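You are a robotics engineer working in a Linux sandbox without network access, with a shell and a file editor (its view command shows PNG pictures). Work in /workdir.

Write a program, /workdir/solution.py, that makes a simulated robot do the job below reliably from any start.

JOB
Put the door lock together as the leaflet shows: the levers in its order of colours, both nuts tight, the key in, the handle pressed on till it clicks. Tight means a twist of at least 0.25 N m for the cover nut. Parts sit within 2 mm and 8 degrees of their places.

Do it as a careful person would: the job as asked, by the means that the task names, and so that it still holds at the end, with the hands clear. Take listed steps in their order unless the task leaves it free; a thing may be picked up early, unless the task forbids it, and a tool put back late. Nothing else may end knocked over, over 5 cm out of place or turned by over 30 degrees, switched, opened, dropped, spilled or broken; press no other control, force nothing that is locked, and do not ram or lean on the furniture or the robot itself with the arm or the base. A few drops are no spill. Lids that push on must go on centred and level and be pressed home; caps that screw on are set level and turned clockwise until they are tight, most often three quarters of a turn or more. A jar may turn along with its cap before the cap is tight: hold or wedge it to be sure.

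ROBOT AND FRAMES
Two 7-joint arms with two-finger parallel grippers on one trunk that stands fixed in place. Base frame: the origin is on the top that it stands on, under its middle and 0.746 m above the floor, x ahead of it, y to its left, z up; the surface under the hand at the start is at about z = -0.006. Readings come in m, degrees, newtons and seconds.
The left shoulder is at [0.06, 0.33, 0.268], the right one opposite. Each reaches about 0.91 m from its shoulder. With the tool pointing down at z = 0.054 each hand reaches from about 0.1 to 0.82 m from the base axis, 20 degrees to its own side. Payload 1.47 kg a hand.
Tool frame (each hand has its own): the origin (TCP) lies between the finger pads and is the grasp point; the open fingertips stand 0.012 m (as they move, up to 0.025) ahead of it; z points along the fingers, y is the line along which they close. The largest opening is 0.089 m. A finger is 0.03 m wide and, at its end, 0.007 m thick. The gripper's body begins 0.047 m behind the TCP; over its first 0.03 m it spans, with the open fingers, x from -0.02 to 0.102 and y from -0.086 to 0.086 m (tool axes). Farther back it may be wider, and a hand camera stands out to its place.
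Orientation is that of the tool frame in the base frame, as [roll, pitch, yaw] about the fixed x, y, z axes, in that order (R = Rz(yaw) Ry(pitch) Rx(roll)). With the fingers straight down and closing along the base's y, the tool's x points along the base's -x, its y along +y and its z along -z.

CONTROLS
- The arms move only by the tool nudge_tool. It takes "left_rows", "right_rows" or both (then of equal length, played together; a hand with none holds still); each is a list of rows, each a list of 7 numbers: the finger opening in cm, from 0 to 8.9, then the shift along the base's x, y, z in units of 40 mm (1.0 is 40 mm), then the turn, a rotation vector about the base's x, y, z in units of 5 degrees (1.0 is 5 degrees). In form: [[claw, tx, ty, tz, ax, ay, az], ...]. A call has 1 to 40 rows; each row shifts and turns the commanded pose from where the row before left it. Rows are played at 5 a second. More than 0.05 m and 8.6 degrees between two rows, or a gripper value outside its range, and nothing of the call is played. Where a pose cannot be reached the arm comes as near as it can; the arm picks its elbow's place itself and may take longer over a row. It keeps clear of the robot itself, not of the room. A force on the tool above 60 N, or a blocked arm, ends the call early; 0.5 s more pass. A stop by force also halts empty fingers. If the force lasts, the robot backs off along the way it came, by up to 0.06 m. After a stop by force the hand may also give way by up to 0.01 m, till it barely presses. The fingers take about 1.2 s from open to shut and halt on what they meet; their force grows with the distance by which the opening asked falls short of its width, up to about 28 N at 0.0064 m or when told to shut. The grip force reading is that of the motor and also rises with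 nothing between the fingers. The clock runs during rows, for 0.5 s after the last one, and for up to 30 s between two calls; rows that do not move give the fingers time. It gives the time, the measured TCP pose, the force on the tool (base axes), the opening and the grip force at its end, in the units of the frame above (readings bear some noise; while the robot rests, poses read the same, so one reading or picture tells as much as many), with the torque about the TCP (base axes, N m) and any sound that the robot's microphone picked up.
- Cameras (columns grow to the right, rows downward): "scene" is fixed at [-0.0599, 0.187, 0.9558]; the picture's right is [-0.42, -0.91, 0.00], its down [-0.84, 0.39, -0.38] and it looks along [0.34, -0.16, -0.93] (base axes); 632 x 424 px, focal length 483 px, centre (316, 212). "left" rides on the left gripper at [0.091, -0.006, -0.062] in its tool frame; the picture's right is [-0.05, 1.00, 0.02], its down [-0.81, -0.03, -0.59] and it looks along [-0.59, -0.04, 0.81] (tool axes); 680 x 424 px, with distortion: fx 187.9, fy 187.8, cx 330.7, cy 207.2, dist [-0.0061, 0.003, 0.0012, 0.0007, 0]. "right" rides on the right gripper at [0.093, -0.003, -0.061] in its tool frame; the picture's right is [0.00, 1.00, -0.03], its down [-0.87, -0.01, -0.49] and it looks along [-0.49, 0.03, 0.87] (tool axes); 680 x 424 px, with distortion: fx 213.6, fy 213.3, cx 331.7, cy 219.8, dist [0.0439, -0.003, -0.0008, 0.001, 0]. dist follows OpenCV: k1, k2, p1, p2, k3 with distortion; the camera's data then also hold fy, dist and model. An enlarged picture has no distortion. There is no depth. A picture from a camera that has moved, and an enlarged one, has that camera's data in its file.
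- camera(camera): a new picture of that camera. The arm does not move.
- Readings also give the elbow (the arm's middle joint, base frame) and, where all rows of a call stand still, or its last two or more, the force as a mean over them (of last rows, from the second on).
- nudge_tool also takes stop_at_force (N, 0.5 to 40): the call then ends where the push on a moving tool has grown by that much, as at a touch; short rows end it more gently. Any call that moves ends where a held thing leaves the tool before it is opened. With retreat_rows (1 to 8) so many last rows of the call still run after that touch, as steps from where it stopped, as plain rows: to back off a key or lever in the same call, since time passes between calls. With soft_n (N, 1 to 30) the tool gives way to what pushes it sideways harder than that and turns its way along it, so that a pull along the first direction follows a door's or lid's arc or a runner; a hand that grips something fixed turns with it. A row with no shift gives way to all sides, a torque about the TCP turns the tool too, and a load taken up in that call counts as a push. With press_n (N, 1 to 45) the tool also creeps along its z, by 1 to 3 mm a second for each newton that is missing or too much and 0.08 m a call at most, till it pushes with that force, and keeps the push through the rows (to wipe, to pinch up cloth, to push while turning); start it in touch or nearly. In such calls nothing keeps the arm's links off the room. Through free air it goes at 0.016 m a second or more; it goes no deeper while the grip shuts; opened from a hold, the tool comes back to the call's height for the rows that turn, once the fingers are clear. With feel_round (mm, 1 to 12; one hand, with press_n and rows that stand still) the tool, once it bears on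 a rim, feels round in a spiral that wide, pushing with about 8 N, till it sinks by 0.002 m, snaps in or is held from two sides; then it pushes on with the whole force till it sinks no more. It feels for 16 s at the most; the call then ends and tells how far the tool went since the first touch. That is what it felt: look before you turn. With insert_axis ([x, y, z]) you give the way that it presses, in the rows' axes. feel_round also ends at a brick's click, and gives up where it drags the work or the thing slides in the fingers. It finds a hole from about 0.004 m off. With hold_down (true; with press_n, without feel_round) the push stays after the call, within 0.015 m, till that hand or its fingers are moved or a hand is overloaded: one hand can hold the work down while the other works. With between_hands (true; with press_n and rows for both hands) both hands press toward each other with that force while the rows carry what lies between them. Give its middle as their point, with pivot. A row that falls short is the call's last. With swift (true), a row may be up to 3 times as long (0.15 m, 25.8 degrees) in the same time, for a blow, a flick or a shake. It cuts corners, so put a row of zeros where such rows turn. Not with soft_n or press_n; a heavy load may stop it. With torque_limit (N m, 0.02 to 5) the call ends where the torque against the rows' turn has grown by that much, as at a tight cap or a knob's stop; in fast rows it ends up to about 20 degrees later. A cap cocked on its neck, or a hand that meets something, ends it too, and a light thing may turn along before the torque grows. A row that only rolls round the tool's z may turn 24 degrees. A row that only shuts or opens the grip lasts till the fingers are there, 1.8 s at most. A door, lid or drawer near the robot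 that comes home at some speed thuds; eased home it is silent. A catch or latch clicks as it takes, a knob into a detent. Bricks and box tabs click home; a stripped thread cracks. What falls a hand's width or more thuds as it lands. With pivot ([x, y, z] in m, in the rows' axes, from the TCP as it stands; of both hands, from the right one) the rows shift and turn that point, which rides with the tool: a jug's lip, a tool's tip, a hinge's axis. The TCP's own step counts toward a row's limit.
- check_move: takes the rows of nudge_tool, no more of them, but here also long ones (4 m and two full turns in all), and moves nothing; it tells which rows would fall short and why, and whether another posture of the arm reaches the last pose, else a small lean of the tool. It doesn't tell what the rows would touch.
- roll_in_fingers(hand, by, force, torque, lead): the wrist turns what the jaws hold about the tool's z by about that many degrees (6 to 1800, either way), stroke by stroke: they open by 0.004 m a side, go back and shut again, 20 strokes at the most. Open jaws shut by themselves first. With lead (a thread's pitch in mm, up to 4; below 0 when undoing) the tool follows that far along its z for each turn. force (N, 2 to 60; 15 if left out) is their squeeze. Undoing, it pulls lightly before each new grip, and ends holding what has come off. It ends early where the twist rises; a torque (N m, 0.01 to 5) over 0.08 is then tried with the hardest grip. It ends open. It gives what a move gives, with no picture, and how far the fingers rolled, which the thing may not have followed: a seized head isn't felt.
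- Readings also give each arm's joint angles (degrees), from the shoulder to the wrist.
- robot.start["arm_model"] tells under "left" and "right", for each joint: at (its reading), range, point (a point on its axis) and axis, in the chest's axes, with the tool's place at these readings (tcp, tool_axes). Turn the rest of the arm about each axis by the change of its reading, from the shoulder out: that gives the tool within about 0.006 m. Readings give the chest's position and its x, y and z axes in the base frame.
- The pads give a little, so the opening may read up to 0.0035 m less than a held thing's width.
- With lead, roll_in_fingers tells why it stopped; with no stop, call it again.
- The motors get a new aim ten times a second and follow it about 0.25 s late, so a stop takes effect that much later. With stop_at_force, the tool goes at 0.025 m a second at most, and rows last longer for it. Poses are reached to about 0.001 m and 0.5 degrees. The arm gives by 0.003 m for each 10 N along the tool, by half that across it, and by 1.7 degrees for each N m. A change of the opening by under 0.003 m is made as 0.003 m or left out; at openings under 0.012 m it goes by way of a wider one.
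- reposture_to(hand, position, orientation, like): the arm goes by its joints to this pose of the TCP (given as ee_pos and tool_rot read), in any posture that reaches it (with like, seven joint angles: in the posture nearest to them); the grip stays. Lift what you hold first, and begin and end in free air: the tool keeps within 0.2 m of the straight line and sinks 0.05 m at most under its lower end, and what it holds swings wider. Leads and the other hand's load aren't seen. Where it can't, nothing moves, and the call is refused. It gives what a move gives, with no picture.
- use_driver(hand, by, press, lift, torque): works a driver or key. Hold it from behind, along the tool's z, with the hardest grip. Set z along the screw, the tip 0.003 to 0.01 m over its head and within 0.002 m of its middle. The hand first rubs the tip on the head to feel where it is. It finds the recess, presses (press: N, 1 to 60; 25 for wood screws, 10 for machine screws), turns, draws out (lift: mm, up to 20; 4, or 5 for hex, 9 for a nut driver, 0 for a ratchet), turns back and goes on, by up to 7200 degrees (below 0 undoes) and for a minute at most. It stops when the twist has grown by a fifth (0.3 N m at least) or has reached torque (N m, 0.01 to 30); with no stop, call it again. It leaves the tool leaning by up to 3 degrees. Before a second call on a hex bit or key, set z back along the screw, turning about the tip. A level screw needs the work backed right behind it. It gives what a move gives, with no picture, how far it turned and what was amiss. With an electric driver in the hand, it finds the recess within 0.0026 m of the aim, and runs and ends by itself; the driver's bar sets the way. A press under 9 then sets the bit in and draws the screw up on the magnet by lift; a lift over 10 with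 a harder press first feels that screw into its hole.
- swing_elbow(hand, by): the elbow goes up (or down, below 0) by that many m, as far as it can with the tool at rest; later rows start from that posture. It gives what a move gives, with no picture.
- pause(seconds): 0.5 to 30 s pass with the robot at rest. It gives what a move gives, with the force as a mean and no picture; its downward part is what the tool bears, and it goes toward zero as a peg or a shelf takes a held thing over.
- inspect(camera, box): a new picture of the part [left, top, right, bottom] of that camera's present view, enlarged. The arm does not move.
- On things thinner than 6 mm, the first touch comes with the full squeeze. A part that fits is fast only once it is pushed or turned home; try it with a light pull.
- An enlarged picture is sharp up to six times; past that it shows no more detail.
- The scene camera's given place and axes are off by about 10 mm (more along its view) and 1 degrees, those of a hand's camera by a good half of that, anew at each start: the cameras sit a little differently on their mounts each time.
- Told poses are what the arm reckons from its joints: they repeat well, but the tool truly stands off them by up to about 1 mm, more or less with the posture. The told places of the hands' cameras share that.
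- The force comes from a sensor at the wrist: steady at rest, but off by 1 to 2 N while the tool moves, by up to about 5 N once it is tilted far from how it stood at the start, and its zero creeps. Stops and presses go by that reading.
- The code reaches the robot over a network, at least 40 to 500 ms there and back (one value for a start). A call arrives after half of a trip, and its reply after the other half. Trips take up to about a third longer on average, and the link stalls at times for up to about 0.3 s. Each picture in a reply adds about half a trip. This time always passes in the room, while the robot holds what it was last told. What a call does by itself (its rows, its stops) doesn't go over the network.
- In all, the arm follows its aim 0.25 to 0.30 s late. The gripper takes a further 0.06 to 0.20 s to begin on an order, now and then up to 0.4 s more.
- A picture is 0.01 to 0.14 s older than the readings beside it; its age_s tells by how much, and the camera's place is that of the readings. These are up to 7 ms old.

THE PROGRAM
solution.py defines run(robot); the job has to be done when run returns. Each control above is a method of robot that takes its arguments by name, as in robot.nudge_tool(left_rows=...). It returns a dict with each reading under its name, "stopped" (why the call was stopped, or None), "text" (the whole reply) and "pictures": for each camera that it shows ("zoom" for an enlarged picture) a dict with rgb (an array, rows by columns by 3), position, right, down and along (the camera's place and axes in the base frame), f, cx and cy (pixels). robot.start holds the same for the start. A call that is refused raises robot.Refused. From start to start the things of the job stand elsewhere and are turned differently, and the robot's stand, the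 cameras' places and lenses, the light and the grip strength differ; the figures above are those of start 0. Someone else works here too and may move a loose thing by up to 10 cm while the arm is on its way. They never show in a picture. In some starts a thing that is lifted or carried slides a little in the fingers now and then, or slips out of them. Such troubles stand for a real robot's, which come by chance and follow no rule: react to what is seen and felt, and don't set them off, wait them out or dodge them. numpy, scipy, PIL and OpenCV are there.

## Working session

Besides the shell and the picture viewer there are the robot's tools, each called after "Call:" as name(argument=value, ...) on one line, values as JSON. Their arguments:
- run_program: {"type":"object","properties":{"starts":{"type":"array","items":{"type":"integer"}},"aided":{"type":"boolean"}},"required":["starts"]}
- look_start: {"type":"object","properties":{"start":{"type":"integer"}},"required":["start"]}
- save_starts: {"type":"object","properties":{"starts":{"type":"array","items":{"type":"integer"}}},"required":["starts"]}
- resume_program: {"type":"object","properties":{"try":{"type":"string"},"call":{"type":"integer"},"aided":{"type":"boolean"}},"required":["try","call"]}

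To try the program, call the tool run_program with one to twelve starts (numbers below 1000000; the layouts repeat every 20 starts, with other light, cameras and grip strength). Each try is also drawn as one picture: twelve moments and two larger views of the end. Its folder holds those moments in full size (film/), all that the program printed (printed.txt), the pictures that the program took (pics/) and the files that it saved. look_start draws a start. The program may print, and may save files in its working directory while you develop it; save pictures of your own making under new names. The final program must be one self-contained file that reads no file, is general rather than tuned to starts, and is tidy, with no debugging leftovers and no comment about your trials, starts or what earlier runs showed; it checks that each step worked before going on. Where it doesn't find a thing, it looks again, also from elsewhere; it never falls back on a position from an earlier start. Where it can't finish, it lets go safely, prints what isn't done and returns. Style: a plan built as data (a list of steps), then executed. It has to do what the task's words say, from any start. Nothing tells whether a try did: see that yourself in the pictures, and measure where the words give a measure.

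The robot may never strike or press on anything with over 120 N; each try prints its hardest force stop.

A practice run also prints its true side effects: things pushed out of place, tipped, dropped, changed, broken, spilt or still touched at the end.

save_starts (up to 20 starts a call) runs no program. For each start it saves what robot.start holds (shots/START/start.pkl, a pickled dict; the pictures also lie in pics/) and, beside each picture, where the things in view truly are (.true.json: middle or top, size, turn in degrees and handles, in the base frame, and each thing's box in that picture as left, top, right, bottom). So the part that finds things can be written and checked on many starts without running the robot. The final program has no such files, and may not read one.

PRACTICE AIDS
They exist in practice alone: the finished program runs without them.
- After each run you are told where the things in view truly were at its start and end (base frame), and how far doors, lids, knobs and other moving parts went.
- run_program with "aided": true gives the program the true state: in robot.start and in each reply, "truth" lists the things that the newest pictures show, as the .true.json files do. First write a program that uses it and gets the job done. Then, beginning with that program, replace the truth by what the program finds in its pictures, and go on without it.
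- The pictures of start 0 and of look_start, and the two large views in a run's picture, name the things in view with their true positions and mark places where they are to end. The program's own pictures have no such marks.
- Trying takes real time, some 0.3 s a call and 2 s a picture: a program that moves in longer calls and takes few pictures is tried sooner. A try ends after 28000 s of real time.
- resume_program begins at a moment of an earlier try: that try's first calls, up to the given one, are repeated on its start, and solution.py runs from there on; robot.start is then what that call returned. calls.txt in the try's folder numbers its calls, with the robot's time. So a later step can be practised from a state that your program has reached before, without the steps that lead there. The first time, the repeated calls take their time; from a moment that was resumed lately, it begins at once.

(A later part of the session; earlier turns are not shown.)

View /workdir/dev/a.png

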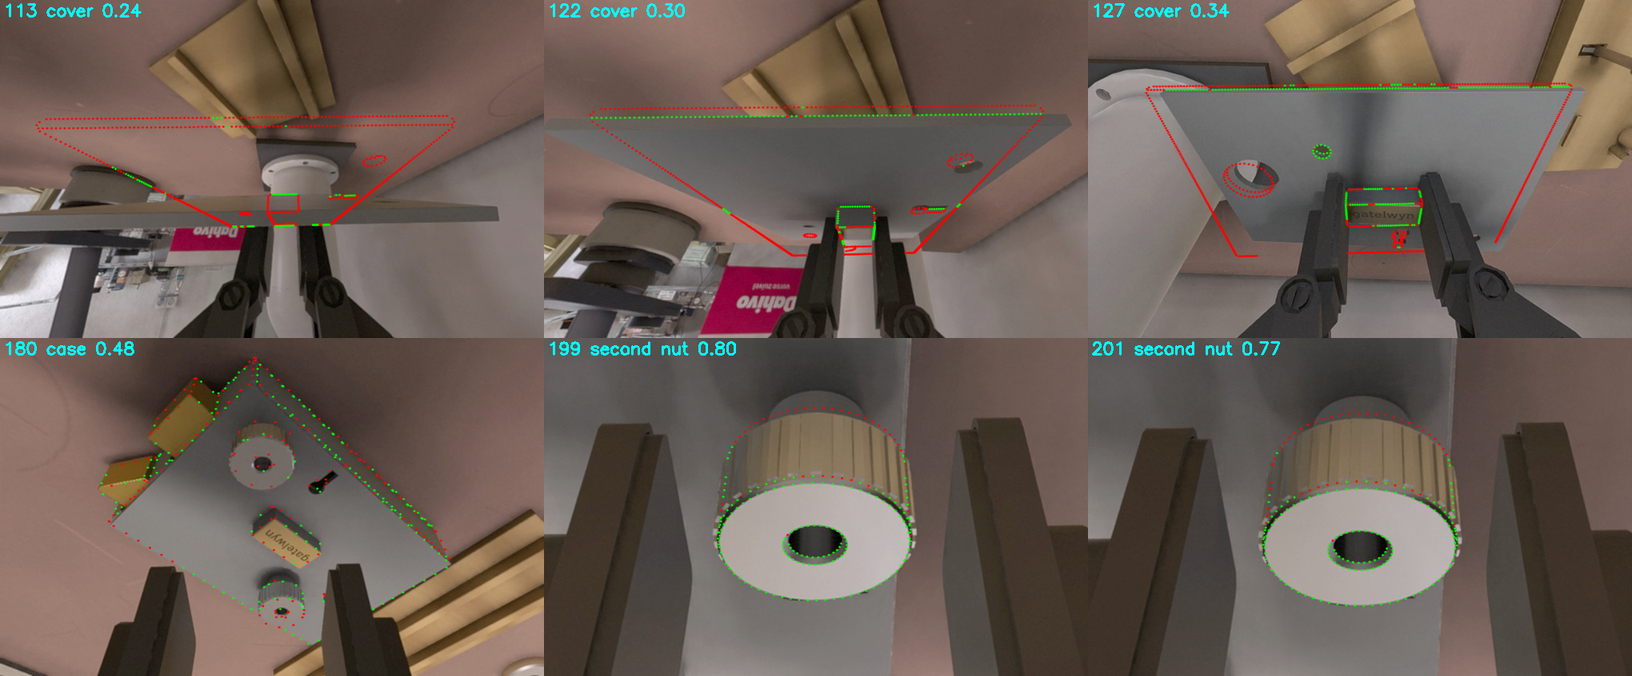

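```bash
cd /workdir && for d in runs/0{37_start62,44_start78,45_start100,45_start115,46_start116}; do echo $d; awk '/== press_home/{p=1} p' $d/log.txt | grep -E "press_n|TOUCH|heard" | sed "s/, 'insert.*]}//; s/stopped in.*//" | cut -c1-110; done; grep "FITTED handle" runs/046*/log.txt | cut -c6-; for d in runs/04[4-6]*; do echo $d $(grep -E "fit[0-9]+ v[0-9]+ case:" $d/log.txt | awk '{print $4}' | sort -n | head -4); done
```

```text
runs/037_start62
   #1036 t1573 r nudge [ 269.  -398.9  114.6] g0.0 F [-0.5  0.   0.3] {'stop_at_force': 3} 
   #1037 t1576 r nudge [ 272.1 -400.4  113.1] g0.0 F [-0.9  1.4 15.1] {'press_n': 15 
   #1038 t1580 r nudge [ 274.2 -400.7  112.5] g0.0 F [-4.9  2.5 29.9] {'press_n': 30 
   #1039 t1584 r nudge [ 277.2 -401.6  112.7] g0.0 F [-6.9  3.4 44.1] {'press_n': 45 
   #1040 t1585 r nudge [ 272.3 -400.7  112.9] g0.0 F [-0.6 -1.3 13.3]  heard: snap
runs/044_start78
   #834 t1545 l nudge [179.7 108.5 113. ] g0.0 F [-0.5  0.   1.3] {'stop_at_force': 3} 
   #835 t1549 l nudge [180.9 106.8 111.7] g0.0 F [-0.2  2.7 14.6] {'press_n': 15 
   #836 t1553 l nudge [179.4 104.9 111.8] g0.0 F [-10.6   4.5  29.5] {'press_n': 30 heard: snap
runs/045_start100
   #851 t1273 l nudge [234.6  57.6 111.2] g0.0 F [-0.3  0.2  0.9] {'stop_at_force': 3} 
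   #852 t1277 l nudge [236.   53.7 110.3] g0.0 F [-0.9 -2.7 13.9] {'press_n': 15 heard: snap
runs/045_start115
   #930 t1664 l nudge [283.5  10.4 105.8] g0.0 F [0.  0.5 1.4] {'stop_at_force': 3} 
   #931 t1668 l nudge [284.7   8.1 104.7] g0.0 F [ 0.1  2.7 15.1] {'press_n': 15 
   #932 t1672 l nudge [282.9   6.4 104.2] g0.0 F [-8.5  3.8 28.2] {'press_n': 30 heard: snap
runs/046_start116
   #969 t1589 r nudge [ 260.6 -291.7  104.9] g0.0 F [0.  1.7 0.7] {'stop_at_force': 3} 
   #970 t1592 r nudge [ 262.  -291.9  103.1] g0.0 F [-0.2  3.1 12.6] {'press_n': 15 
   #971 t1596 r nudge [ 263.8 -291.5  102.6] g0.0 F [-3.5  2.3 31.4] {'press_n': 30 
   #972 t1600 r nudge [ 265.5 -291.8  102.5] g0.0 F [-4.9  3.9 44.6] {'press_n': 45 
   #973 t1602 r nudge [ 261.3 -292.3  103.3] g0.0 F [0.5 0.3 6.3]  heard: snap
046_start103/log.txt:   FITTED handle [ 0.12  0.27  3.18  0.15 -3.64  0.67]
046_start116/log.txt:   FITTED handle [ 0.57 -0.34  3.18 -2.23 -3.72  0.67]
runs/044_start78 0.52 0.55 0.57 0.57
runs/044_start80 0.61 0.62 0.62 0.63
runs/044_start88 0.63 0.63 0.64 0.64
runs/044_start95 0.52 0.56 0.61 0.65
runs/045_start100 0.54 0.54 0.54 0.54
runs/045_start108 0.55 0.55 0.57 0.57
runs/045_start115 0.51 0.55 0.56 0.57
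runs/046_start101 0.46 0.46 0.47 0.47
runs/046_start103 0.53 0.53 0.53 0.53
runs/046_start104 0.64 0.67 0.67 0.68
runs/046_start106 0.70 0.71 0.73
runs/046_start107 0.51 0.53 0.54 0.55
runs/046_start116 0.52 0.55 0.55 0.55
```

```bash
cd /workdir && ls && wc -l src/*.py
```

```text
build.sh
dev
pics
runs
shots
solution.py
src
start0
   75 src/10_geometry.py
   84 src/20_kinematics.py
  168 src/30_shapes.py
  147 src/35_drawings.py
  159 src/40_vision.py
   89 src/45_search.py
  134 src/50_room.py
  194 src/55_arm.py
  155 src/60_parts.py
  311 src/65_bench.py
  336 src/70_steps.py
  134 src/75_nuts.py
   83 src/80_plan.py
 2069 total
```

```bash
cd /workdir && cat src/60_parts.py
```

```text
# ---------------------------------------------------------------- the parts, their grips and their seats

LEVER_HUES = {"red": 355, "yellow": 45, "green": 120, "blue": 222}
LEVERS = [f"{which} lever" for which in ("first", "second", "third", "fourth")]
LEVER_LABEL = np.array([(x, y, LEVER_THICKNESS) for x in range(11, 22, 2) for y in range(-4, 7, 2)])
FACES = {"z": pose(), "-z": DOWN, "x": rotation(1, -90), "-x": rotation(1, 90), "y": rotation(0, 90),
         "-y": rotation(0, -90)}


@dataclass
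class Grip:
    """The point between the fingertips and the tool's heading, in a part's frame, and the width that is held.

    A tool that leans, toward its camera if by more than zero, has the fingers' lower corners beside that point.
    A grip has a cost if it keeps the camera from seeing what matters.
    """
    frame: np.ndarray
    width: float
    lean: float = 0.0
    beside: float = 0.0
    cost: float = 0.0

    @property
    def slant(self):
        """How much lower the fingers' ends are at those corners than at the part."""
        return max(self.beside - 2, 0) * np.tan(np.radians(abs(self.lean)))

    @property
    def sunk(self):
        """How far the corners are below the point, which only a tall part has room for."""
        return np.clip(self.frame[2, 3] - 10, 0, self.slant)

    @property
    def tool(self):
        side = np.sign(self.lean)
        leaning = pose(self.beside * side, 0, 4 - self.sunk) @ rotation(1, self.lean) @ pose(-11.85 * side, 0, -4)
        return self.frame @ leaning @ DOWN @ pose(z=-fingertip(self.width))


def grips(point, width, *headings, cost=0.0):
    return [Grip(pose(*point, heading), width, cost=cost) for heading in headings]


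def resized(T, size):
    return pose(*T[:3, 3] * (size - 1)) @ T


@dataclass(eq=False)
class Part:
    """A thing on the table.

    seat: its place in the case's frame; entry: the height in that frame at which it may first touch on its way in;
    period: the turn after which it looks the same, 0 if it is round; rest: its height over the table at the start;
    faces: its axes that may point up after a fall; berth: middle and radius of the area on the stand where it waits;
    socketed: it stands in a hole there; flat: the fingertips feel for what it lies on; drop: how far over its seat
    the fingers run out of room; mate: the part that it goes onto; wobble: how far it may lean; play: how far from
    its seat it may seem to be when it has been set in; weight: the most that it weighs, in N.
    """
    name: str
    shape: Shape
    seat: np.ndarray = field(default_factory=pose)
    entry: float = RIM
    grips: list = ()
    period: float = 360
    rest: float = 0.0
    faces: str = "z -z"
    berth: tuple = None
    socketed: bool = False
    flat: bool = False
    drop: float = 0.0
    mate: str = None
    coiled: bool = False
    wobble: float = 0.4
    play: float = 2.0
    weight: float = 5.0
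    colour: str = None
    place: np.ndarray = None
    fitted: np.ndarray = None
    lost: bool = True
    handled: bool = False
    tried: tuple = ()

    def scaled(self, size):
        return replace(self, shape=self.shape.scaled(size), seat=resized(self.seat, size), entry=self.entry * size,
                       grips=[replace(g, frame=resized(g.frame, size), width=g.width * size) for g in self.grips],
                       rest=self.rest * size, berth=self.berth and tuple(size * np.array(self.berth)))

    @property
    def small(self):
        """Whether it can stand on the table wherever another part has lain."""
        return not self.rest and norm(self.shape.edges[:, :2]).max() < 30

    def height_over(self, grip):
        return self.shape.edges[:, 2].max() - grip.frame[2, 3]

    def alike(self, T):
        """The poses in which it looks as it does in T."""
        return [T @ pose(yaw=yaw) for yaw in range(0, 360, self.period or 15)]

    def nearest(self, T, like):
        """Of the poses that look like T, the one that is turned most like another."""
        return min(self.alike(T), key=lambda option: abs(yaw_of(inv(option) @ like)))

    def colour_fits(self, T, views):
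        """Whether its label, if it has one, shows the right colour at this pose."""
        label = apply(T, LEVER_LABEL)
        return self.colour in (None, colour_of(max(views, key=lambda view: view.merit(label).sum()).colours(label)))

    def seated(self, T):
        """Whether a pose in the case's frame is its seat. A part that leans in its socket is worth another try."""
        off = inv(self.nearest(self.seat, T)) @ T
        if self.socketed and tilt_of(off) > 1.5 * (len(self.tried) + 1):
            return False
        turn = max(tilt_of(off), abs(yaw_of(off)) if self.period else 0)
        return norm(apply(off, self.shape.middle) - self.shape.middle) < self.play and turn < 2.2 * self.play


def list_parts(size):
    parts = [
        Part("case", draw_case(), wobble=0.1),
        Part("stand", draw_stand(), wobble=0.1),
        Part("cover", draw_cover(), pose(z=RIM), 39.5,
             grips((4, -5.8, 3.8), 15.13, 0, 180) + grips((7.7, -3, 3.8), 32.63, 90, -90), rest=15.5),
        Part("latch bolt", draw_latch(), pose(56.4, 31.0, FLOOR), RIM, grips((14.8, -1.5, 10.5), 29.63, 90, -90),
             faces="z -z y -y"),
        Part("dead bolt", draw_dead_bolt(), pose(52.2, -11.65, FLOOR), RIM, grips((16.75, 0, 6), 33.5, 90, -90),
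             faces="z -z y -y"),
        *(Part(name, draw_lever(), pose(*PIVOT, 6.2 + layer * LEVER_THICKNESS), RIM, grips((41, 0, 0.2), 24.9, 0, 180),
               rest=15, faces="z", flat=True) for layer, name in enumerate(LEVERS)),
        Part("rose", draw_rose(), pose(*HUB, LID), 59.4, grips((0, 0, 1.2), 40.6, 0), 0, flat=True, mate="spindle"),
        Part("follower", draw_follower(), pose(*HUB, FLOOR), RIM,
             grips((0, 0, 16), 18.3, 0, 180) + grips((0, 0, 20), 18.3, *range(30, 360, 60)), faces="z -z x -x"),
        *(Part(f"{which} nut", draw_nut(), pose(*stud, LID + THREAD), 39.5, grips((0, 0, 12), 22.9, 0), 0,
               faces="z -z x", play=3) for which, stud in zip(("first", "second"), STUDS)),
        Part("spacer", draw_spacer(), pose(*PIVOT, 17.2), RIM, grips((0, 0, 0.6), 15.56, 0), 0, faces="z", flat=True),
        Part("handle", draw_handle(), pose(*HUB, 35.4), 59.4,
             grips((-12, 0, 31), 17.8, 0) + grips((-12, 0, 31), 17.8, 180, cost=25), rest=STAND_TOP,
             faces="y -y", berth=(15, 30, 40), mate="spindle", wobble=1.5, play=7, weight=1.2),
        Part("spring", draw_spring(), pose(41.7, 26.1, 14.1), 28, grips((0, 0, -2.6), 27.4, 90), 180, rest=26.3,
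             faces="z", berth=(50, -16, 38), drop=10, coiled=True, play=7),
        Part("key", draw_key(), pose(*KEYWAY, FLOOR), LID, grips((0, 0, 52), 4.6, 90, -90), rest=2.9, faces="x -x",
             berth=(-14.75, -18.35, 5), socketed=True, mate="cover", wobble=2, play=3.5, weight=0.25),
        Part("spindle", draw_spindle(), pose(*HUB, FLOOR), LID, grips((0, 0, 43), 7.68, 0), 90, rest=2.9, faces="x",
             berth=(-67.7, -18.3, 5), socketed=True, mate="follower", wobble=2, play=3, weight=0.25),
    ]
    return {part.name: part.scaled(size) for part in parts}


def colour_of(pixels):
    """The lever colour that the pixels show, if any."""
    if len(pixels):
        hue, saturation, _ = cv2.cvtColor(np.float32([[np.median(pixels, axis=0)]]), cv2.COLOR_RGB2HSV)[0, 0]
        if saturation > 0.08:
            return min(LEVER_HUES, key=lambda colour: abs(wrap(hue - LEVER_HUES[colour])))
    return None
```

```bash
cd /workdir && cat src/65_bench.py
```

```text
# ---------------------------------------------------------------- finding things on the bench

SURVEY_X, SURVEY_HEIGHT = 330.0, 400.0
GLIMPSED, FOUND, CONFIRMED = 0.3, 0.42, 0.5
LEDGES = 0, 8, 16, 24, 32
STRAY = 320.0


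class Defeat(Exception):
    """The job cannot be finished."""


def overhead(x, y, z, yaws=range(0, 360, 30)):
    """Camera poses that look straight down; at yaw 0 the hand is on the camera's left."""
    return [pose(x, y, z, yaw + 180) @ DOWN for yaw in yaws]


def around(point, reach):
    return np.array([(*corner, 0) for corner in rectangle(-reach, reach, -reach, reach)]) + point


class Bench:
    """The two arms, and what is known of the things on the table."""

    def __init__(self, robot):
        self.room, self.size, self.parts, self.views = Room(), 1.0, list_parts(1.0), []
        readings = dict(robot.start)
        left, right = self.arms = [Arm(robot, hand, readings, self.room) for hand in HANDS]
        left.other, right.other = right, left
        centres, radii, _ = arm_spheres(right.hand, right.joints)
        self.room.right = min(self.room.right, (centres[:, 1] - radii).min())

    @property
    def case(self):
        return self.parts["case"]

    @property
    def stand(self):
        return self.parts["stand"]

    @property
    def loose(self):
        return [part for part in self.parts.values() if not part.lost and part.fitted is None]

    @property
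    def vacancies(self):
        """Where parts that are in the lock by now have lain on the table."""
        return [pose(*part.tried[0][:2, 3], self.room.table) for part in self.parts.values()
                if part.fitted is not None and part.tried and not part.rest]

    def assembly(self, but=None):
        """The case with what is in it so far, in the case's frame."""
        return sum((part.shape.moved(part.fitted).weighted(0.5) for part in self.parts.values()
                    if part.fitted is not None and part is not but), self.case.shape)

    def surroundings(self, but=None):
        """All things other than one."""
        shapes = [part.shape.moved(part.place) for part in self.loose if part not in (but, self.case)]
        return sum(shapes, self.assembly(but).moved(self.case.place))

    def look_of(self, part):
        return self.assembly() if part is self.case else part.shape

    def berth(self, part):
        return self.stand.place @ pose(*part.berth[:2], part.rest)

    def expected(self, part):
        """Where a part was last, or should wait; None if it may lie anywhere."""
        if part.place is not None:
            return apply(part.place, part.shape.middle)[:2]
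        return self.berth(part)[:2, 3] if part.berth else None

    def berthed(self, part):
        """Whether a part waits in its place on the stand."""
        if not part.berth or part.place is None or self.stand.place is None:
            return False
        off = inv(self.berth(part)) @ part.place
        return norm(off[:2, 3]) < part.berth[2] + 3 and abs(off[2, 3]) < 6 and tilt_of(off) < 15

    def socket(self, part):
        """The hole in the stand or in the lock that a part stands in, if any."""
        holes = (self.berth(part), self.case.place @ part.seat) if part.socketed and tilt_of(part.place) < 15 else ()
        return next((part.nearest(hole, part.place) for hole in holes if norm((hole - part.place)[:3, 3]) < 9), None)

    def over_case(self, part):
        edges = self.case.shape.edges[:, :2]
        return box_distance(apply(inv(self.case.place) @ part.place, part.shape.middle)[:2], edges.min(0), edges.max(0)) < 0

    def accept(self, part):
        """Counts a part as fitted if it lies in its seat; tells whether it does."""
        if part.fitted is None and part.seated(inv(self.case.place) @ part.place):
            part.fitted = inv(self.case.place) @ part.place
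        return part.fitted is not None

    def note(self, part, place):
        if part is self.stand:
            for other in list(filter(self.berthed, self.parts.values())):
                other.place = place @ inv(part.place) @ other.place
        part.place, part.lost = place, False

    def visit(self, cameras):
        """Brings the hand that gets there most easily to one of the camera poses."""
        options = [(*self.room.best_posture(arm.hand, camera @ inv(arm.mount)), arm)
                   for camera in cameras for arm in self.arms if arm.part is None]
        options = [(cost + norm(q - arm.joints) / 300, q, arm) for cost, q, arm in options if cost < np.inf]
        for _, q, arm in sorted(options, key=lambda option: option[0])[:4]:
            with contextlib.suppress(Setback):
                arm.travel(q)
                arm.grip(WIDE_OPEN)
                arm.calibrate()
                return arm
        raise Setback("no camera gets to where it should look")

    def hover(self, point, height):
        """Brings a camera over a point, or else part of the way there from the case."""
        for x, y in np.linspace(point[:2], self.case.place[:2, 3], 5)[:3]:
            with contextlib.suppress(Setback):
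                return self.visit(overhead(x, y, self.room.table + height))
        raise Setback("no camera gets to where it should look")

    def sweep(self, x, y, yaws):
        """Pictures of a strip across the table, if a camera gets over it."""
        with contextlib.suppress(Setback):
            arm = self.visit(overhead(x, y, SURVEY_HEIGHT, yaws))
            for across, along in itertools.product(((-340, 20), (-20, 340)), ((-300, -50), (-70, 180))):
                tile = [(*corner, SURVEY_HEIGHT) for corner in rectangle(*across, *along)]
                self.views.append(arm.look(apply(arm.tool @ arm.mount, tile), 1.0))

    def close_chart(self, point, reach, cell):
        """A chart of the table round a point, from fresh pictures."""
        point = np.r_[point[:2], self.room.table + 20]
        arm = self.hover(point, 300)
        views = [arm.look(around(corner, 0.6 * reach), 1.0) for corner in around(point, reach / 2)]
        return Chart(views, point - reach, point + reach, cell)

    def may_lie(self, part, points):
        """Which points a part may lie at: not far off, not on its twin, nor on other things unless it was handled."""
        sheet, *corners = self.room.blocks["leaflet"]
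        free = (self.room.distance(points) > -60) & (box_distance(apply(inv(sheet), points), *corners) > 3)
        if self.expected(part) is not None:
            free &= norm(points[..., :2] - self.expected(part)) < STRAY
        for other in self.parts.values():
            twin = not part.colour and np.array_equal(other.shape.edges, part.shape.edges)
            if other is not part and not other.lost and (twin or other.fitted is None and not part.handled):
                place = other.place if other.fitted is None else self.case.place @ other.fitted
                edges = other.shape.edges[:, :2]
                free &= box_distance(apply(inv(place), points)[..., :2], edges.min(0), edges.max(0)) > 2
        return free

    def sightings(self, part, chart):
        """What looks like a part on a chart, the likeliest first. One that was handled may have fallen anyhow."""
        table, found = self.room.table, []
        if part.berth and not self.stand.lost:
            berth = self.berth(part)
            found += chart.candidates(part.shape, berth[2, 3], yaw_of(berth) + np.array([-45, 45]), 8,
                                      lambda points: norm(points - berth[:3, 3]) < part.berth[2])
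        rests = [(pose(), height) for height in {0, part.rest} if not part.berth]
        if part.handled:
            rests = [(FACES[face], ledge - apply(FACES[face], part.shape.surface())[:, 2].min())
                     for face, ledge in itertools.product(part.faces.split(), LEDGES)]
        for face, height in rests:
            yaws = 0, 360 if tilt_of(face) else part.period
            found += [replace(f, pose=f.pose @ face) for f in chart.candidates(
                self.look_of(part).moved(face), table + height, yaws, 6, lambda points: self.may_lie(part, points))]
        return sorted((f for f in found if f.score > GLIMPSED and part.colour_fits(f.pose, chart.views)),
                      key=lambda f: -f.score)

    def find(self, part, chart):
        for found in self.sightings(part, chart)[:1]:
            if found.score > FOUND:
                self.note(part, found.pose)

    def confirm(self, part, guess):
        """Measures a part from three places close over it; tells whether it is there."""
        shape = self.look_of(part)
        arm = self.hover(apply(guess, shape.middle), 235)
        views = []
        for tool in [arm.aim @ pose(*shift) for shift in disc(32, n=3)]:
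            arm.move(tool)
            views.append(arm.look(apply(guess, shape.sample(200)), 1.3))
        found = match(shape, guess, views, (3, 3, 2, part.wobble, part.wobble, 4), (3, 3, 4 * part.handled, 0, 0, 0))
        if part.handled:
            askew = match(shape, found.pose, views, (3, 3, 4, 6, 6, 4), (0, 0, 7, 14, 14, 0))
            found = askew if askew.score > found.score + 0.06 else found
        if found.score > CONFIRMED and part.colour_fits(found.pose, views):
            self.note(part, found.pose)
        return not part.lost

    def seek(self, part):
        """Looks for a lost part, round where it is expected or else all over the bench."""
        last, tried = self.expected(part), []
        if last is None:
            spots = [(x, self.case.place[1, 3] + y) for y in (-130, 130, 400, -400) for x in (440, 190)]
        else:
            spots = [last, *disc(130, *last, 5)]
        for spot in spots:
            with contextlib.suppress(Setback):
                limit = len(tried) + 3
                for found in self.sightings(part, self.close_chart(spot, 180, 1.0)):
                    points = apply(found.pose, part.shape.sample(10))
                    if len(tried) < limit and all(norm(points - other).max() > 10 for other in tried):
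                        tried.append(points)
                        if self.confirm(part, found.pose):
                            self.fence()
                            return
            part.handled = bool(part.grips)
        raise Defeat(f"the {part.name} is nowhere to be found")

    def fence(self):
        """Keeps the arms from whatever stands to the left of this job's things, and from the wall to their right."""
        left = max(apply(part.place, part.shape.middle)[1] for part in self.parts.values() if not part.lost)
        sheet, low, high = UNSEEN_LEAFLET
        self.room.blocks["other leaflet"] = sheet, low, (-left - 70, *high[1:])
        self.room.blocks["other job"] = pose(), (130, left + 70, -50), (700, 1200, self.room.table + CLUTTER)


def find_case(bench):
    """Finds the case; seen from several heights, it tells the parts' size and the table's height."""
    room, shape = bench.room, draw_case()
    shift = len(bench.views)
    for y, yaw in ((250, 180), (20, 0), (-190, 0)):
        bench.sweep(SURVEY_X - shift, y - 2 * shift, [yaw])
    chart = Chart(bench.views, (10, -800), (640, 540), 2.5)
    rough = chart.candidates(shape, room.table, height_slack=6, stretch=0.03)[0]
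    if rough.score < GLIMPSED:
        raise Setback("the case is not to be found")
    x, y, room.table = rough.pose[:3, 3]
    room.right = min(room.right, y - 100)
    lows = [pose(x, y, room.table + 85, yaw) @ pose(-15) @ DOWN for yaw in range(0, 360, 30)]
    cost, q, arm, low = min(((*room.best_posture(arm.hand, pose(z=120) @ low, low), arm, low)
                             for arm in bench.arms for low in lows), key=lambda option: option[0])
    if cost == np.inf:
        raise Setback("the case is out of reach")
    arm.travel(q)
    arm.calibrate()
    found, eyes, rays = rough, [], []
    for height in (120, 80, 40, 0):
        arm.move(pose(z=height) @ low)
        view = arm.look(apply(rough.pose, shape.sample(200)))
        for reach in (6, 3):
            found = match(shape.scaled(rough.size), found.pose, [view], (4, 4, 4, 0.5, 0.5, 2), (8, 8, 8, 0, 0, 0),
                          reach=reach, sure=0.6)
        if found.score < CONFIRMED:
            raise Setback("the case is not where it was seen")
        eyes.append(view.camera[:3, 3])
        rays.append(found.pose[:3, 3] - eyes[-1])
    spread = rays - np.mean(rays, axis=0)
    stretch = -np.sum(spread * eyes) / np.sum(spread ** 2)
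    if (eyes + stretch * np.array(rays)).std(0).max() > 1.5:
        raise Setback("the case moved while it was measured")
    x, y, room.table = eyes[-1] + stretch * rays[-1]
    bench.size = stretch * rough.size
    bench.parts = list_parts(bench.size)
    bench.note(bench.case, pose(x, y, room.table, yaw_of(found.pose)))
    arm.rise()
    if y < -100:
        bench.sweep(SURVEY_X, room.right + 60, [0])


def find_leaflet(bench, y):
    """Looks for the leaflet from in front of it; gives the arm that looks, and the sheet's pose and size."""
    arm = bench.visit([pose(320, y, 380, -90) @ rotation(0, 48) @ DOWN @ pose(yaw=roll)
                       for roll in (0, 30, 150, 180, 210, 330)])
    views = [arm.look(apply(arm.tool @ arm.mount, around((x, 0, 400), 200)), 1.0) for x in (-160, 160)]
    chart, room, fits = Chart(bench.views + views, (400, y - 400), (760, y + 400), 2.5), bench.room, []
    for size in np.arange(0.8, 1.2, 0.02):
        sheet = draw_leaflet().scaled(size)
        for guess in chart.search(Shape(sheet.edges[sheet.edges[:, 2] < 175 * size]), room.table, (-120, -60), 2):
            found = fit(sheet, guess, views, (4, 4, 1, 0.3, 0.3, 2), 8, 0.01)
            fits.append(replace(found, size=size * found.size))
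    best = max(fits, key=lambda found: found.score * min(found.seen, 500))
    if best.score < 0.62:
        raise Setback("the leaflet is not to be found")
    sheet = best.pose @ LEAFLET_SLOPE
    room.blocks["leaflet"] = sheet, best.size * np.array([-222, 0, -300]), best.size * np.array([222, 322, 0])
    room.back = apply(sheet, (0, 322 * best.size, 0))[0] + 20
    return arm, sheet, best.size


def read_leaflet(bench):
    """Reads the order of the levers' colours from the leaflet's panels, from as many places as it takes."""
    order = [None] * len(LEVERS)
    for shift in (0, 60, -60, 150, -150):
        with contextlib.suppress(Setback):
            arm, sheet, size = find_leaflet(bench, bench.case.place[1, 3] + shift)
            for k, label in enumerate(LEAFLET_LABELS):
                patch = apply(sheet, size * np.vstack([around((*label, 0), reach) for reach in (0.5, 1, 1.5, 2, 2.5)]))
                order[k] = colour_of(arm.look(patch).colours(patch)) or order[k]
            if set(order) == set(LEVER_HUES):
                for name, colour in zip(LEVERS, order):
                    bench.parts[name].colour = colour
                return
    raise Defeat("the leaflet's colours cannot be read")


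def find_parts(bench):
    y = bench.case.place[1, 3]
    chart = Chart(bench.views, (10, y - 520), (640, y + 520))
    for part in bench.parts.values():
        if part.lost and not part.berth:
            bench.find(part, chart)
    bench.fence()
    bench.room.right = min(bench.room.right, bench.surroundings().edges[:, 1].min() - 130)
    if bench.stand.lost:
        bench.seek(bench.stand)
    chart = bench.close_chart(apply(bench.stand.place, (0, 10, 0)), 125, 0.7)
    for part in bench.parts.values():
        if part is bench.stand or part.berth:
            bench.find(part, chart)
        if part.lost:
            bench.seek(part)
```

```bash
cd /workdir && cat src/70_steps.py
```

```text
# ---------------------------------------------------------------- choosing a grip

LEAN_COSTS = {(0, 0): 0, (-20, 2): 10, (15, 2): 12, (-45, 2): 14, (28, 2): 18, (30, 19): 26}
WRIST_COSTS = {1: 0, -1: 16}
DETOUR_COST = 40


def leeway(tool, gap, points):
    """How near the hand comes to the points."""
    points = apply(inv(tool), points)
    points[:, 1] = np.abs(points[:, 1])
    near = points[box_distance(points, (-20, 0, -100), (102, gap / 2 + 42, 25)) < 20]
    return min(box_distance(near, *corners).min(initial=20) for corners in hand_boxes(gap))


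def approach(bench, arm, part, place, grip, wrist=1):
    """The cheapest way for an arm to hold a part at a place: cost, the part's pose, and the posture over it.

    The fingers should have room, the camera should see part and case, and what has been tried should be varied.
    """
    things = bench.surroundings(part)
    points, options = things.surface(), []
    room = leeway(grip.tool, grip.width + 8, part.shape.surface()) if grip.sunk else np.inf
    case = apply(pose(z=-30) @ bench.case.place, bench.case.shape.sample(100))
    for T in part.alike(place):
        low = T @ grip.tool
        high = pose(z=bench.room.table + HOVER + 5 - T[2, 3]) @ low
        cost, q = bench.room.best_posture(arm.hand, high, low, wrist)
        if cost < np.inf:
            cost += 3 * np.exp(-min(leeway(low, grip.width + 5, points), room) / 2)
            eye = (low @ arm.mount)[:3, 3]
            cost += 10 * things.hides(apply(T, part.shape.sample(20)), eye, 20).mean()
            cost += 250 * max(part.shape.moved(T).hides(case, eye).mean() - 0.8, 0)
            cost += sum(10 * (low[:3, 1] @ tool[:3, 1]) ** 2 for tool in part.tried if norm((low - tool)[:3, 3]) < 30)
        options.append((cost, T, q))
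    return min(options, key=lambda option: option[0])


def onward(bench, arm, part, grip, wrist):
    """The cheapest way on for a held part: to its seat, or else to a vacant place where it can be gripped anew."""
    cost, place, q = approach(bench, arm, part, pose(z=part.drop) @ bench.case.place @ part.seat, grip, wrist)
    if grip.sunk and leeway(place @ grip.tool, grip.width + 5, bench.surroundings(part).surface()) < 1:
        cost = np.inf
    options = [(cost, place, q, False)]
    if cost > DETOUR_COST and part.small:
        for vacant, yaw in itertools.product(bench.vacancies, range(0, part.period or 1, 90)):
            cost, place, q = approach(bench, arm, part, vacant @ pose(yaw=yaw), grip, wrist)
            options.append((cost + DETOUR_COST, place, q, True))
    return min(options, key=lambda option: option[0])


def choose(bench, part):
    """The arm and the grip that suit both where the part lies and where it goes; the tool leans only if it must."""
    best = (np.inf,)
    for wrist, (lean, beside), arm, upright in itertools.product(WRIST_COSTS, LEAN_COSTS, bench.arms, part.grips):
        grip = replace(upright, lean=lean, beside=beside)
        penalty = WRIST_COSTS[wrist] + LEAN_COSTS[lean, beside] + grip.cost
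        if penalty < best[0] and part.height_over(grip) + grip.sunk - grip.slant > 2.3:
            cost, place, q = approach(bench, arm, part, part.place, grip, wrist)
            if penalty + cost < best[0]:
                cost += penalty + onward(bench, arm, part, grip, q[5])[0]
                best = min(best, (cost, arm, grip, place, q), key=lambda option: option[0])
    if best[0] == np.inf:
        raise Defeat(f"no hand can bring the {part.name} to its seat")
    return best[1:]


# ---------------------------------------------------------------- measuring from close by

def measure(arm, name, shape, guess, slack, spread, **options):
    view = arm.look(apply(guess, shape.sample(200)), 1.25)
    found = match(shape, guess, [view], slack, spread, **options)
    if found.score < FOUND:
        raise Setback(f"the {name} is not where it should be")
    return found.pose


def screens(bench, arm, part, place):
    """What may hide a part at a place from an arm's camera, in the part's frame."""
    shape = bench.surroundings(part)
    if arm.part:
        shape += arm.part.shape.moved(arm.tool @ arm.held)
    return shape.weighted(0).moved(inv(place))


def measure_loose(bench, arm, part, spread=6):
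    """Looks where a thing lies; if it is not there, it counts as lost."""
    shape = Shape(bench.look_of(part).edges, part.shape.solids) + screens(bench, arm, part, part.place)
    slack = 2.5, 2.5, 0.05 if part.coiled else 0.7, part.wobble, part.wobble, 2.5
    turn = np.degrees(spread / norm(shape.sample(50) - shape.middle).max()) if part.period else 0
    part.lost = True
    bench.note(part, measure(arm, part.name, shape, part.place, slack, (spread, spread, 0, 0, 0, min(turn, 12)),
                             sure=0.72 if part.grips else 0.5))


def measure_socketed(bench, arm, part, socket):
    """Looks how a part stands in a socket, where it can only lean and turn."""
    part.place[:3, 3], part.lost = socket[:3, 3], True
    shape = part.shape + screens(bench, arm, part, part.place)
    bench.note(part, measure(arm, part.name, shape, part.place, (0.6, 0.6, 0.4, 3, 3, 4), (0, 0, 0, 5, 5, 8),
                             frame=pose(*socket[:3, 3])))


def measure_waiting(bench, arm, part, spread):
    """Looks where a part is to be taken from."""
    if bench.berthed(part):
        measure_loose(bench, arm, bench.stand)
    if bench.socket(part) is None:
        measure_loose(bench, arm, part, spread)
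    else:
        measure_socketed(bench, arm, part, bench.socket(part))


def measure_held(bench, arm):
    """Looks how the part sits in the fingers. A spring's coils may show anywhere along it, so they don't tell that."""
    part, frame = arm.part, arm.hold.frame
    if not arm.holding:
        raise Setback(f"the {part.name} is not in the fingers")
    view = arm.look(apply(arm.tool @ arm.held, part.shape.sample(200)), 1.3)
    guess, slack = view.tool @ arm.held, (1.5, 3 if part.coiled else 0.3, 0.5, 0.5, 1.5, 1.0)
    shape = part.shape + bench.surroundings(part).weighted(0).moved(inv(guess))
    found = match(shape, guess, [view], slack, (4, 0, 0, 0, 8, 6), guess @ frame, 3)
    if found.score < FOUND:
        put_back(arm)
        raise Setback(f"the {part.name} sits askew in the fingers")
    offset = inv(guess @ frame) @ found.pose @ frame
    offset[1, 3] *= not part.coiled
    arm.held = arm.held @ frame @ offset @ inv(frame)


def measure_fitted(bench, arm, part, guess, slack=(1.5, 1.5, 0.3), spread=(0,) * 6):
    """Looks how a part sits in the case; its pose is in the case's frame."""
    guess = bench.case.place @ guess
    shape = part.shape + screens(bench, arm, part, guess)
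    return inv(bench.case.place) @ measure(arm, part.name, shape, guess, (*slack, part.wobble, part.wobble, 3), spread)


# ---------------------------------------------------------------- handling the parts

def lift(arm, tare):
    """Lifts the held part clear, unless something that it is caught in comes up with it."""
    part, start = arm.part, arm.aim
    arm.move(pose(z=45) @ start, step=8)
    if arm.weigh() - tare > part.weight + 0.8:
        arm.creep(start, 5, 3)
        release(arm)
        raise Setback(f"the {part.name} is caught")
    arm.rise()


def release(arm):
    """Opens the fingers and draws them back; the part counts as lost until it has been seen again."""
    part = arm.part
    part.place, part.lost, arm.part = arm.tool @ arm.held, True, None
    arm.grip(min(max(arm.hold.width, arm.gap) + 5, WIDE_OPEN))
    arm.rise()


def put_back(arm):
    """Sets the held part down in the place that is kept for it."""
    posture, tool = arm.source
    arm.rise()
    arm.travel(posture)
    if not arm.creep(pose(z=12) @ tool, 5, 5):
        arm.creep(pose(z=-1) @ tool, 3)
    release(arm)


def pick(bench, part):
    arm, grip, part.place, q = choose(bench, part)
    arm.travel(q)
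    arm.calibrate()
    measure_waiting(bench, arm, part, 6)
    points = (bench.surroundings(part) + part.shape.moved(part.place)).surface()
    arm.grip(max(grip.width + np.arange(5, 12, 2),
                 key=lambda gap: gap / 5 + min(leeway(part.place @ grip.tool, gap, points), 3)))
    top, part.tried = part.height_over(grip), (*part.tried, part.place @ grip.tool)
    if arm.creep(part.place @ pose(z=top + 15) @ grip.tool, 6, 5):
        raise Setback(f"the hand met something over the {part.name}")
    measure_waiting(bench, arm, part, 3)
    tool, tare, part.handled = part.place @ grip.tool, arm.weigh(), True
    if not arm.creep(part.place @ pose(z=top + 3) @ grip.tool, 5, 4):
        if part.flat and tilt_of(part.place) < 3 and not bench.over_case(part):
            arm.creep(pose(z=-3) @ tool, 3, 0.6)
        else:
            arm.creep(tool, 5, 3)
    tool, shortfall = skirting(tool), (arm.tool - tool)[2, 3]
    if shortfall > 2.5:
        part.lost = len(part.tried) > 1
        raise Setback(f"the fingers met something beside the {part.name}")
    arm.grip(grip.width - 3 if part.coiled else 0)
    arm.part, arm.hold, arm.held = part, grip, inv(pose(z=shortfall) @ tool) @ part.place
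    if not arm.holding or arm.gap > grip.width + 3:
        release(arm)
        raise Setback(f"the fingers missed the {part.name}")
    if bench.socket(part) is not None:
        arm.move(pose(z=1.5) @ bench.socket(part) @ inv(arm.held), turn=3)
    arm.source = q, arm.aim
    lift(arm, tare)
    measure_held(bench, arm)
    return arm


def entrance(bench, arm, part, seat):
    """The pose in which a part starts on its way in, by the case and by the part that it goes onto."""
    measure_loose(bench, arm, bench.case)
    T = pose(z=part.entry - seat[2, 3]) @ seat
    if part.mate:
        mate = bench.parts[part.mate]
        mate.fitted = measure_fitted(bench, arm, mate, mate.fitted)
        T = mate.fitted @ inv(mate.nearest(mate.seat, mate.fitted)) @ T
    return bench.case.place @ pose(*T[:2, 3], part.entry, yaw_of(T))


def offer(bench, arm, part):
    """Brings the held part just over its entry; gives its seat in the case's frame."""
    cost, place, q, detour = onward(bench, arm, part, arm.hold, arm.joints[5])
    if detour:
        arm.source = q, place @ inv(arm.held)
    if detour or cost == np.inf:
        put_back(arm)
        raise Setback(f"the {part.name} has to be gripped anew")
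    seat = inv(pose(z=part.drop) @ bench.case.place) @ place
    arm.travel(q)
    for height in (15, 3):
        measure_held(bench, arm)
        arm.move(pose(z=height) @ entrance(bench, arm, part, seat) @ inv(arm.held))
    return seat


def lead_in(bench, arm, part, seat):
    """Lowers the held part into its seat, feeling round for it if it bears on a rim."""
    def height():
        return (inv(bench.case.place @ seat) @ arm.tool @ arm.held)[2, 3] - part.drop

    arm.clicked = arm.other.clicked = False
    tare = arm.weigh()
    if arm.lower(height() + 2) and height() > 3.5:
        measure_held(bench, arm)
        if tilt_of(arm.tool @ arm.held) < 2.5:
            arm.press(5, feel_round=3)
            measure_held(bench, arm)
        if height() > 3:
            arm.lift_off()
            lift(arm, tare - part.weight)
            raise Setback(f"the {part.name} does not go in")
    if not arm.holding:
        raise Setback(f"the {part.name} is not in the fingers")


def square_up(bench, arm, seat):
    """Turns the held part, and what it is keyed to, to the heading of its seat."""
    place = arm.aim @ arm.held
    turn = yaw_of(inv(place) @ bench.case.place @ seat)
    if abs(turn) > 1.5:
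        arm.move(pose(z=0.5) @ place @ pose(yaw=turn) @ inv(arm.held), turn=2)


def let_go(bench, arm, part, seat):
    """Opens the fingers, and looks whether the part stays in its seat."""
    release(arm)
    try:
        part.fitted = seat
        measure_loose(bench, arm, bench.case)
        if part.socketed:
            measure_socketed(bench, arm, part, bench.case.place @ seat)
        else:
            bench.note(part, bench.case.place @ measure_fitted(bench, arm, part, seat, spread=(3, 3, 0, 0, 0, 8)))
    finally:
        part.fitted, bench.case.lost = None, False
    if not bench.accept(part):
        raise Setback(f"the {part.name} does not sit right")


def set_in(bench, part):
    """Brings a part to its seat, from wherever it is by now."""
    arm = next((arm for arm in bench.arms if arm.part is part), None)
    for thing in (bench.case, bench.stand, part):
        if thing.lost:
            bench.seek(thing)
    if arm or not bench.accept(part):
        arm = arm or pick(bench, part)
        seat = offer(bench, arm, part)
        lead_in(bench, arm, part, seat)
        if part.mate and part.period:
            square_up(bench, arm, seat)
        let_go(bench, arm, part, seat)


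def touch(bench, part, pushes):
    """Brings shut fingertips down on a part in the lock; the nearer arm is the stiffer. Gives arm and seated pose."""
    set_in(bench, part)
    place, options = bench.case.place @ part.seat, []
    for arm, push in itertools.product(bench.arms, pushes):
        cost, T, q = approach(bench, arm, part, place, push)
        options.append((cost + (norm(place[:3, 3] - SHOULDER[arm.hand]) / 250) ** 2, q, arm, T @ push.tool))
    cost, q, arm, tool = min(options, key=lambda option: option[0])
    if cost == np.inf:
        raise Defeat(f"no hand gets to the {part.name}")
    tool = inv(bench.case.place) @ tool
    arm.travel(q)
    arm.calibrate()
    arm.grip(40)
    arm.move(pose(z=25) @ bench.case.place @ tool)
    measure_loose(bench, arm, bench.case)
    arm.grip(0)
    arm.move(pose(z=12) @ bench.case.place @ tool)
    if not arm.lower(16, 3):
        part.fitted, part.lost = None, True
        raise Setback(f"the {part.name} is not under the fingers")
    return arm, bench.case.place @ tool


def tuck_in(bench, spring):
    """Pushes the spring down into its pocket, where the fingers that brought it have no room."""
    arm, home = touch(bench, spring, grips((0, 0, SPRING_RADIUS * bench.size), 0, 90))
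    for force in (6, 12):
        if arm.tool[2, 3] > home[2, 3] + 0.8:
            arm.press(force, 8)
    seated = arm.tool[2, 3] < home[2, 3] + 2
    arm.rise()
    spring.fitted, spring.lost = spring.seat if seated else None, not seated
    if not seated:
        raise Setback("the spring does not go down")


def press_home(bench, handle):
    """Presses the handle down over the spindle till it clicks."""
    arm, _ = touch(bench, handle, grips((0, 0, HANDLE_TOP * bench.size), 0, 0, 180))
    for force in (15, 30, 45):
        arm.press(force, 15)
        if arm.clicked or arm.other.clicked:
            break
    arm.rise()
    if not (arm.clicked or arm.other.clicked):
        raise Setback("the handle does not click")
```

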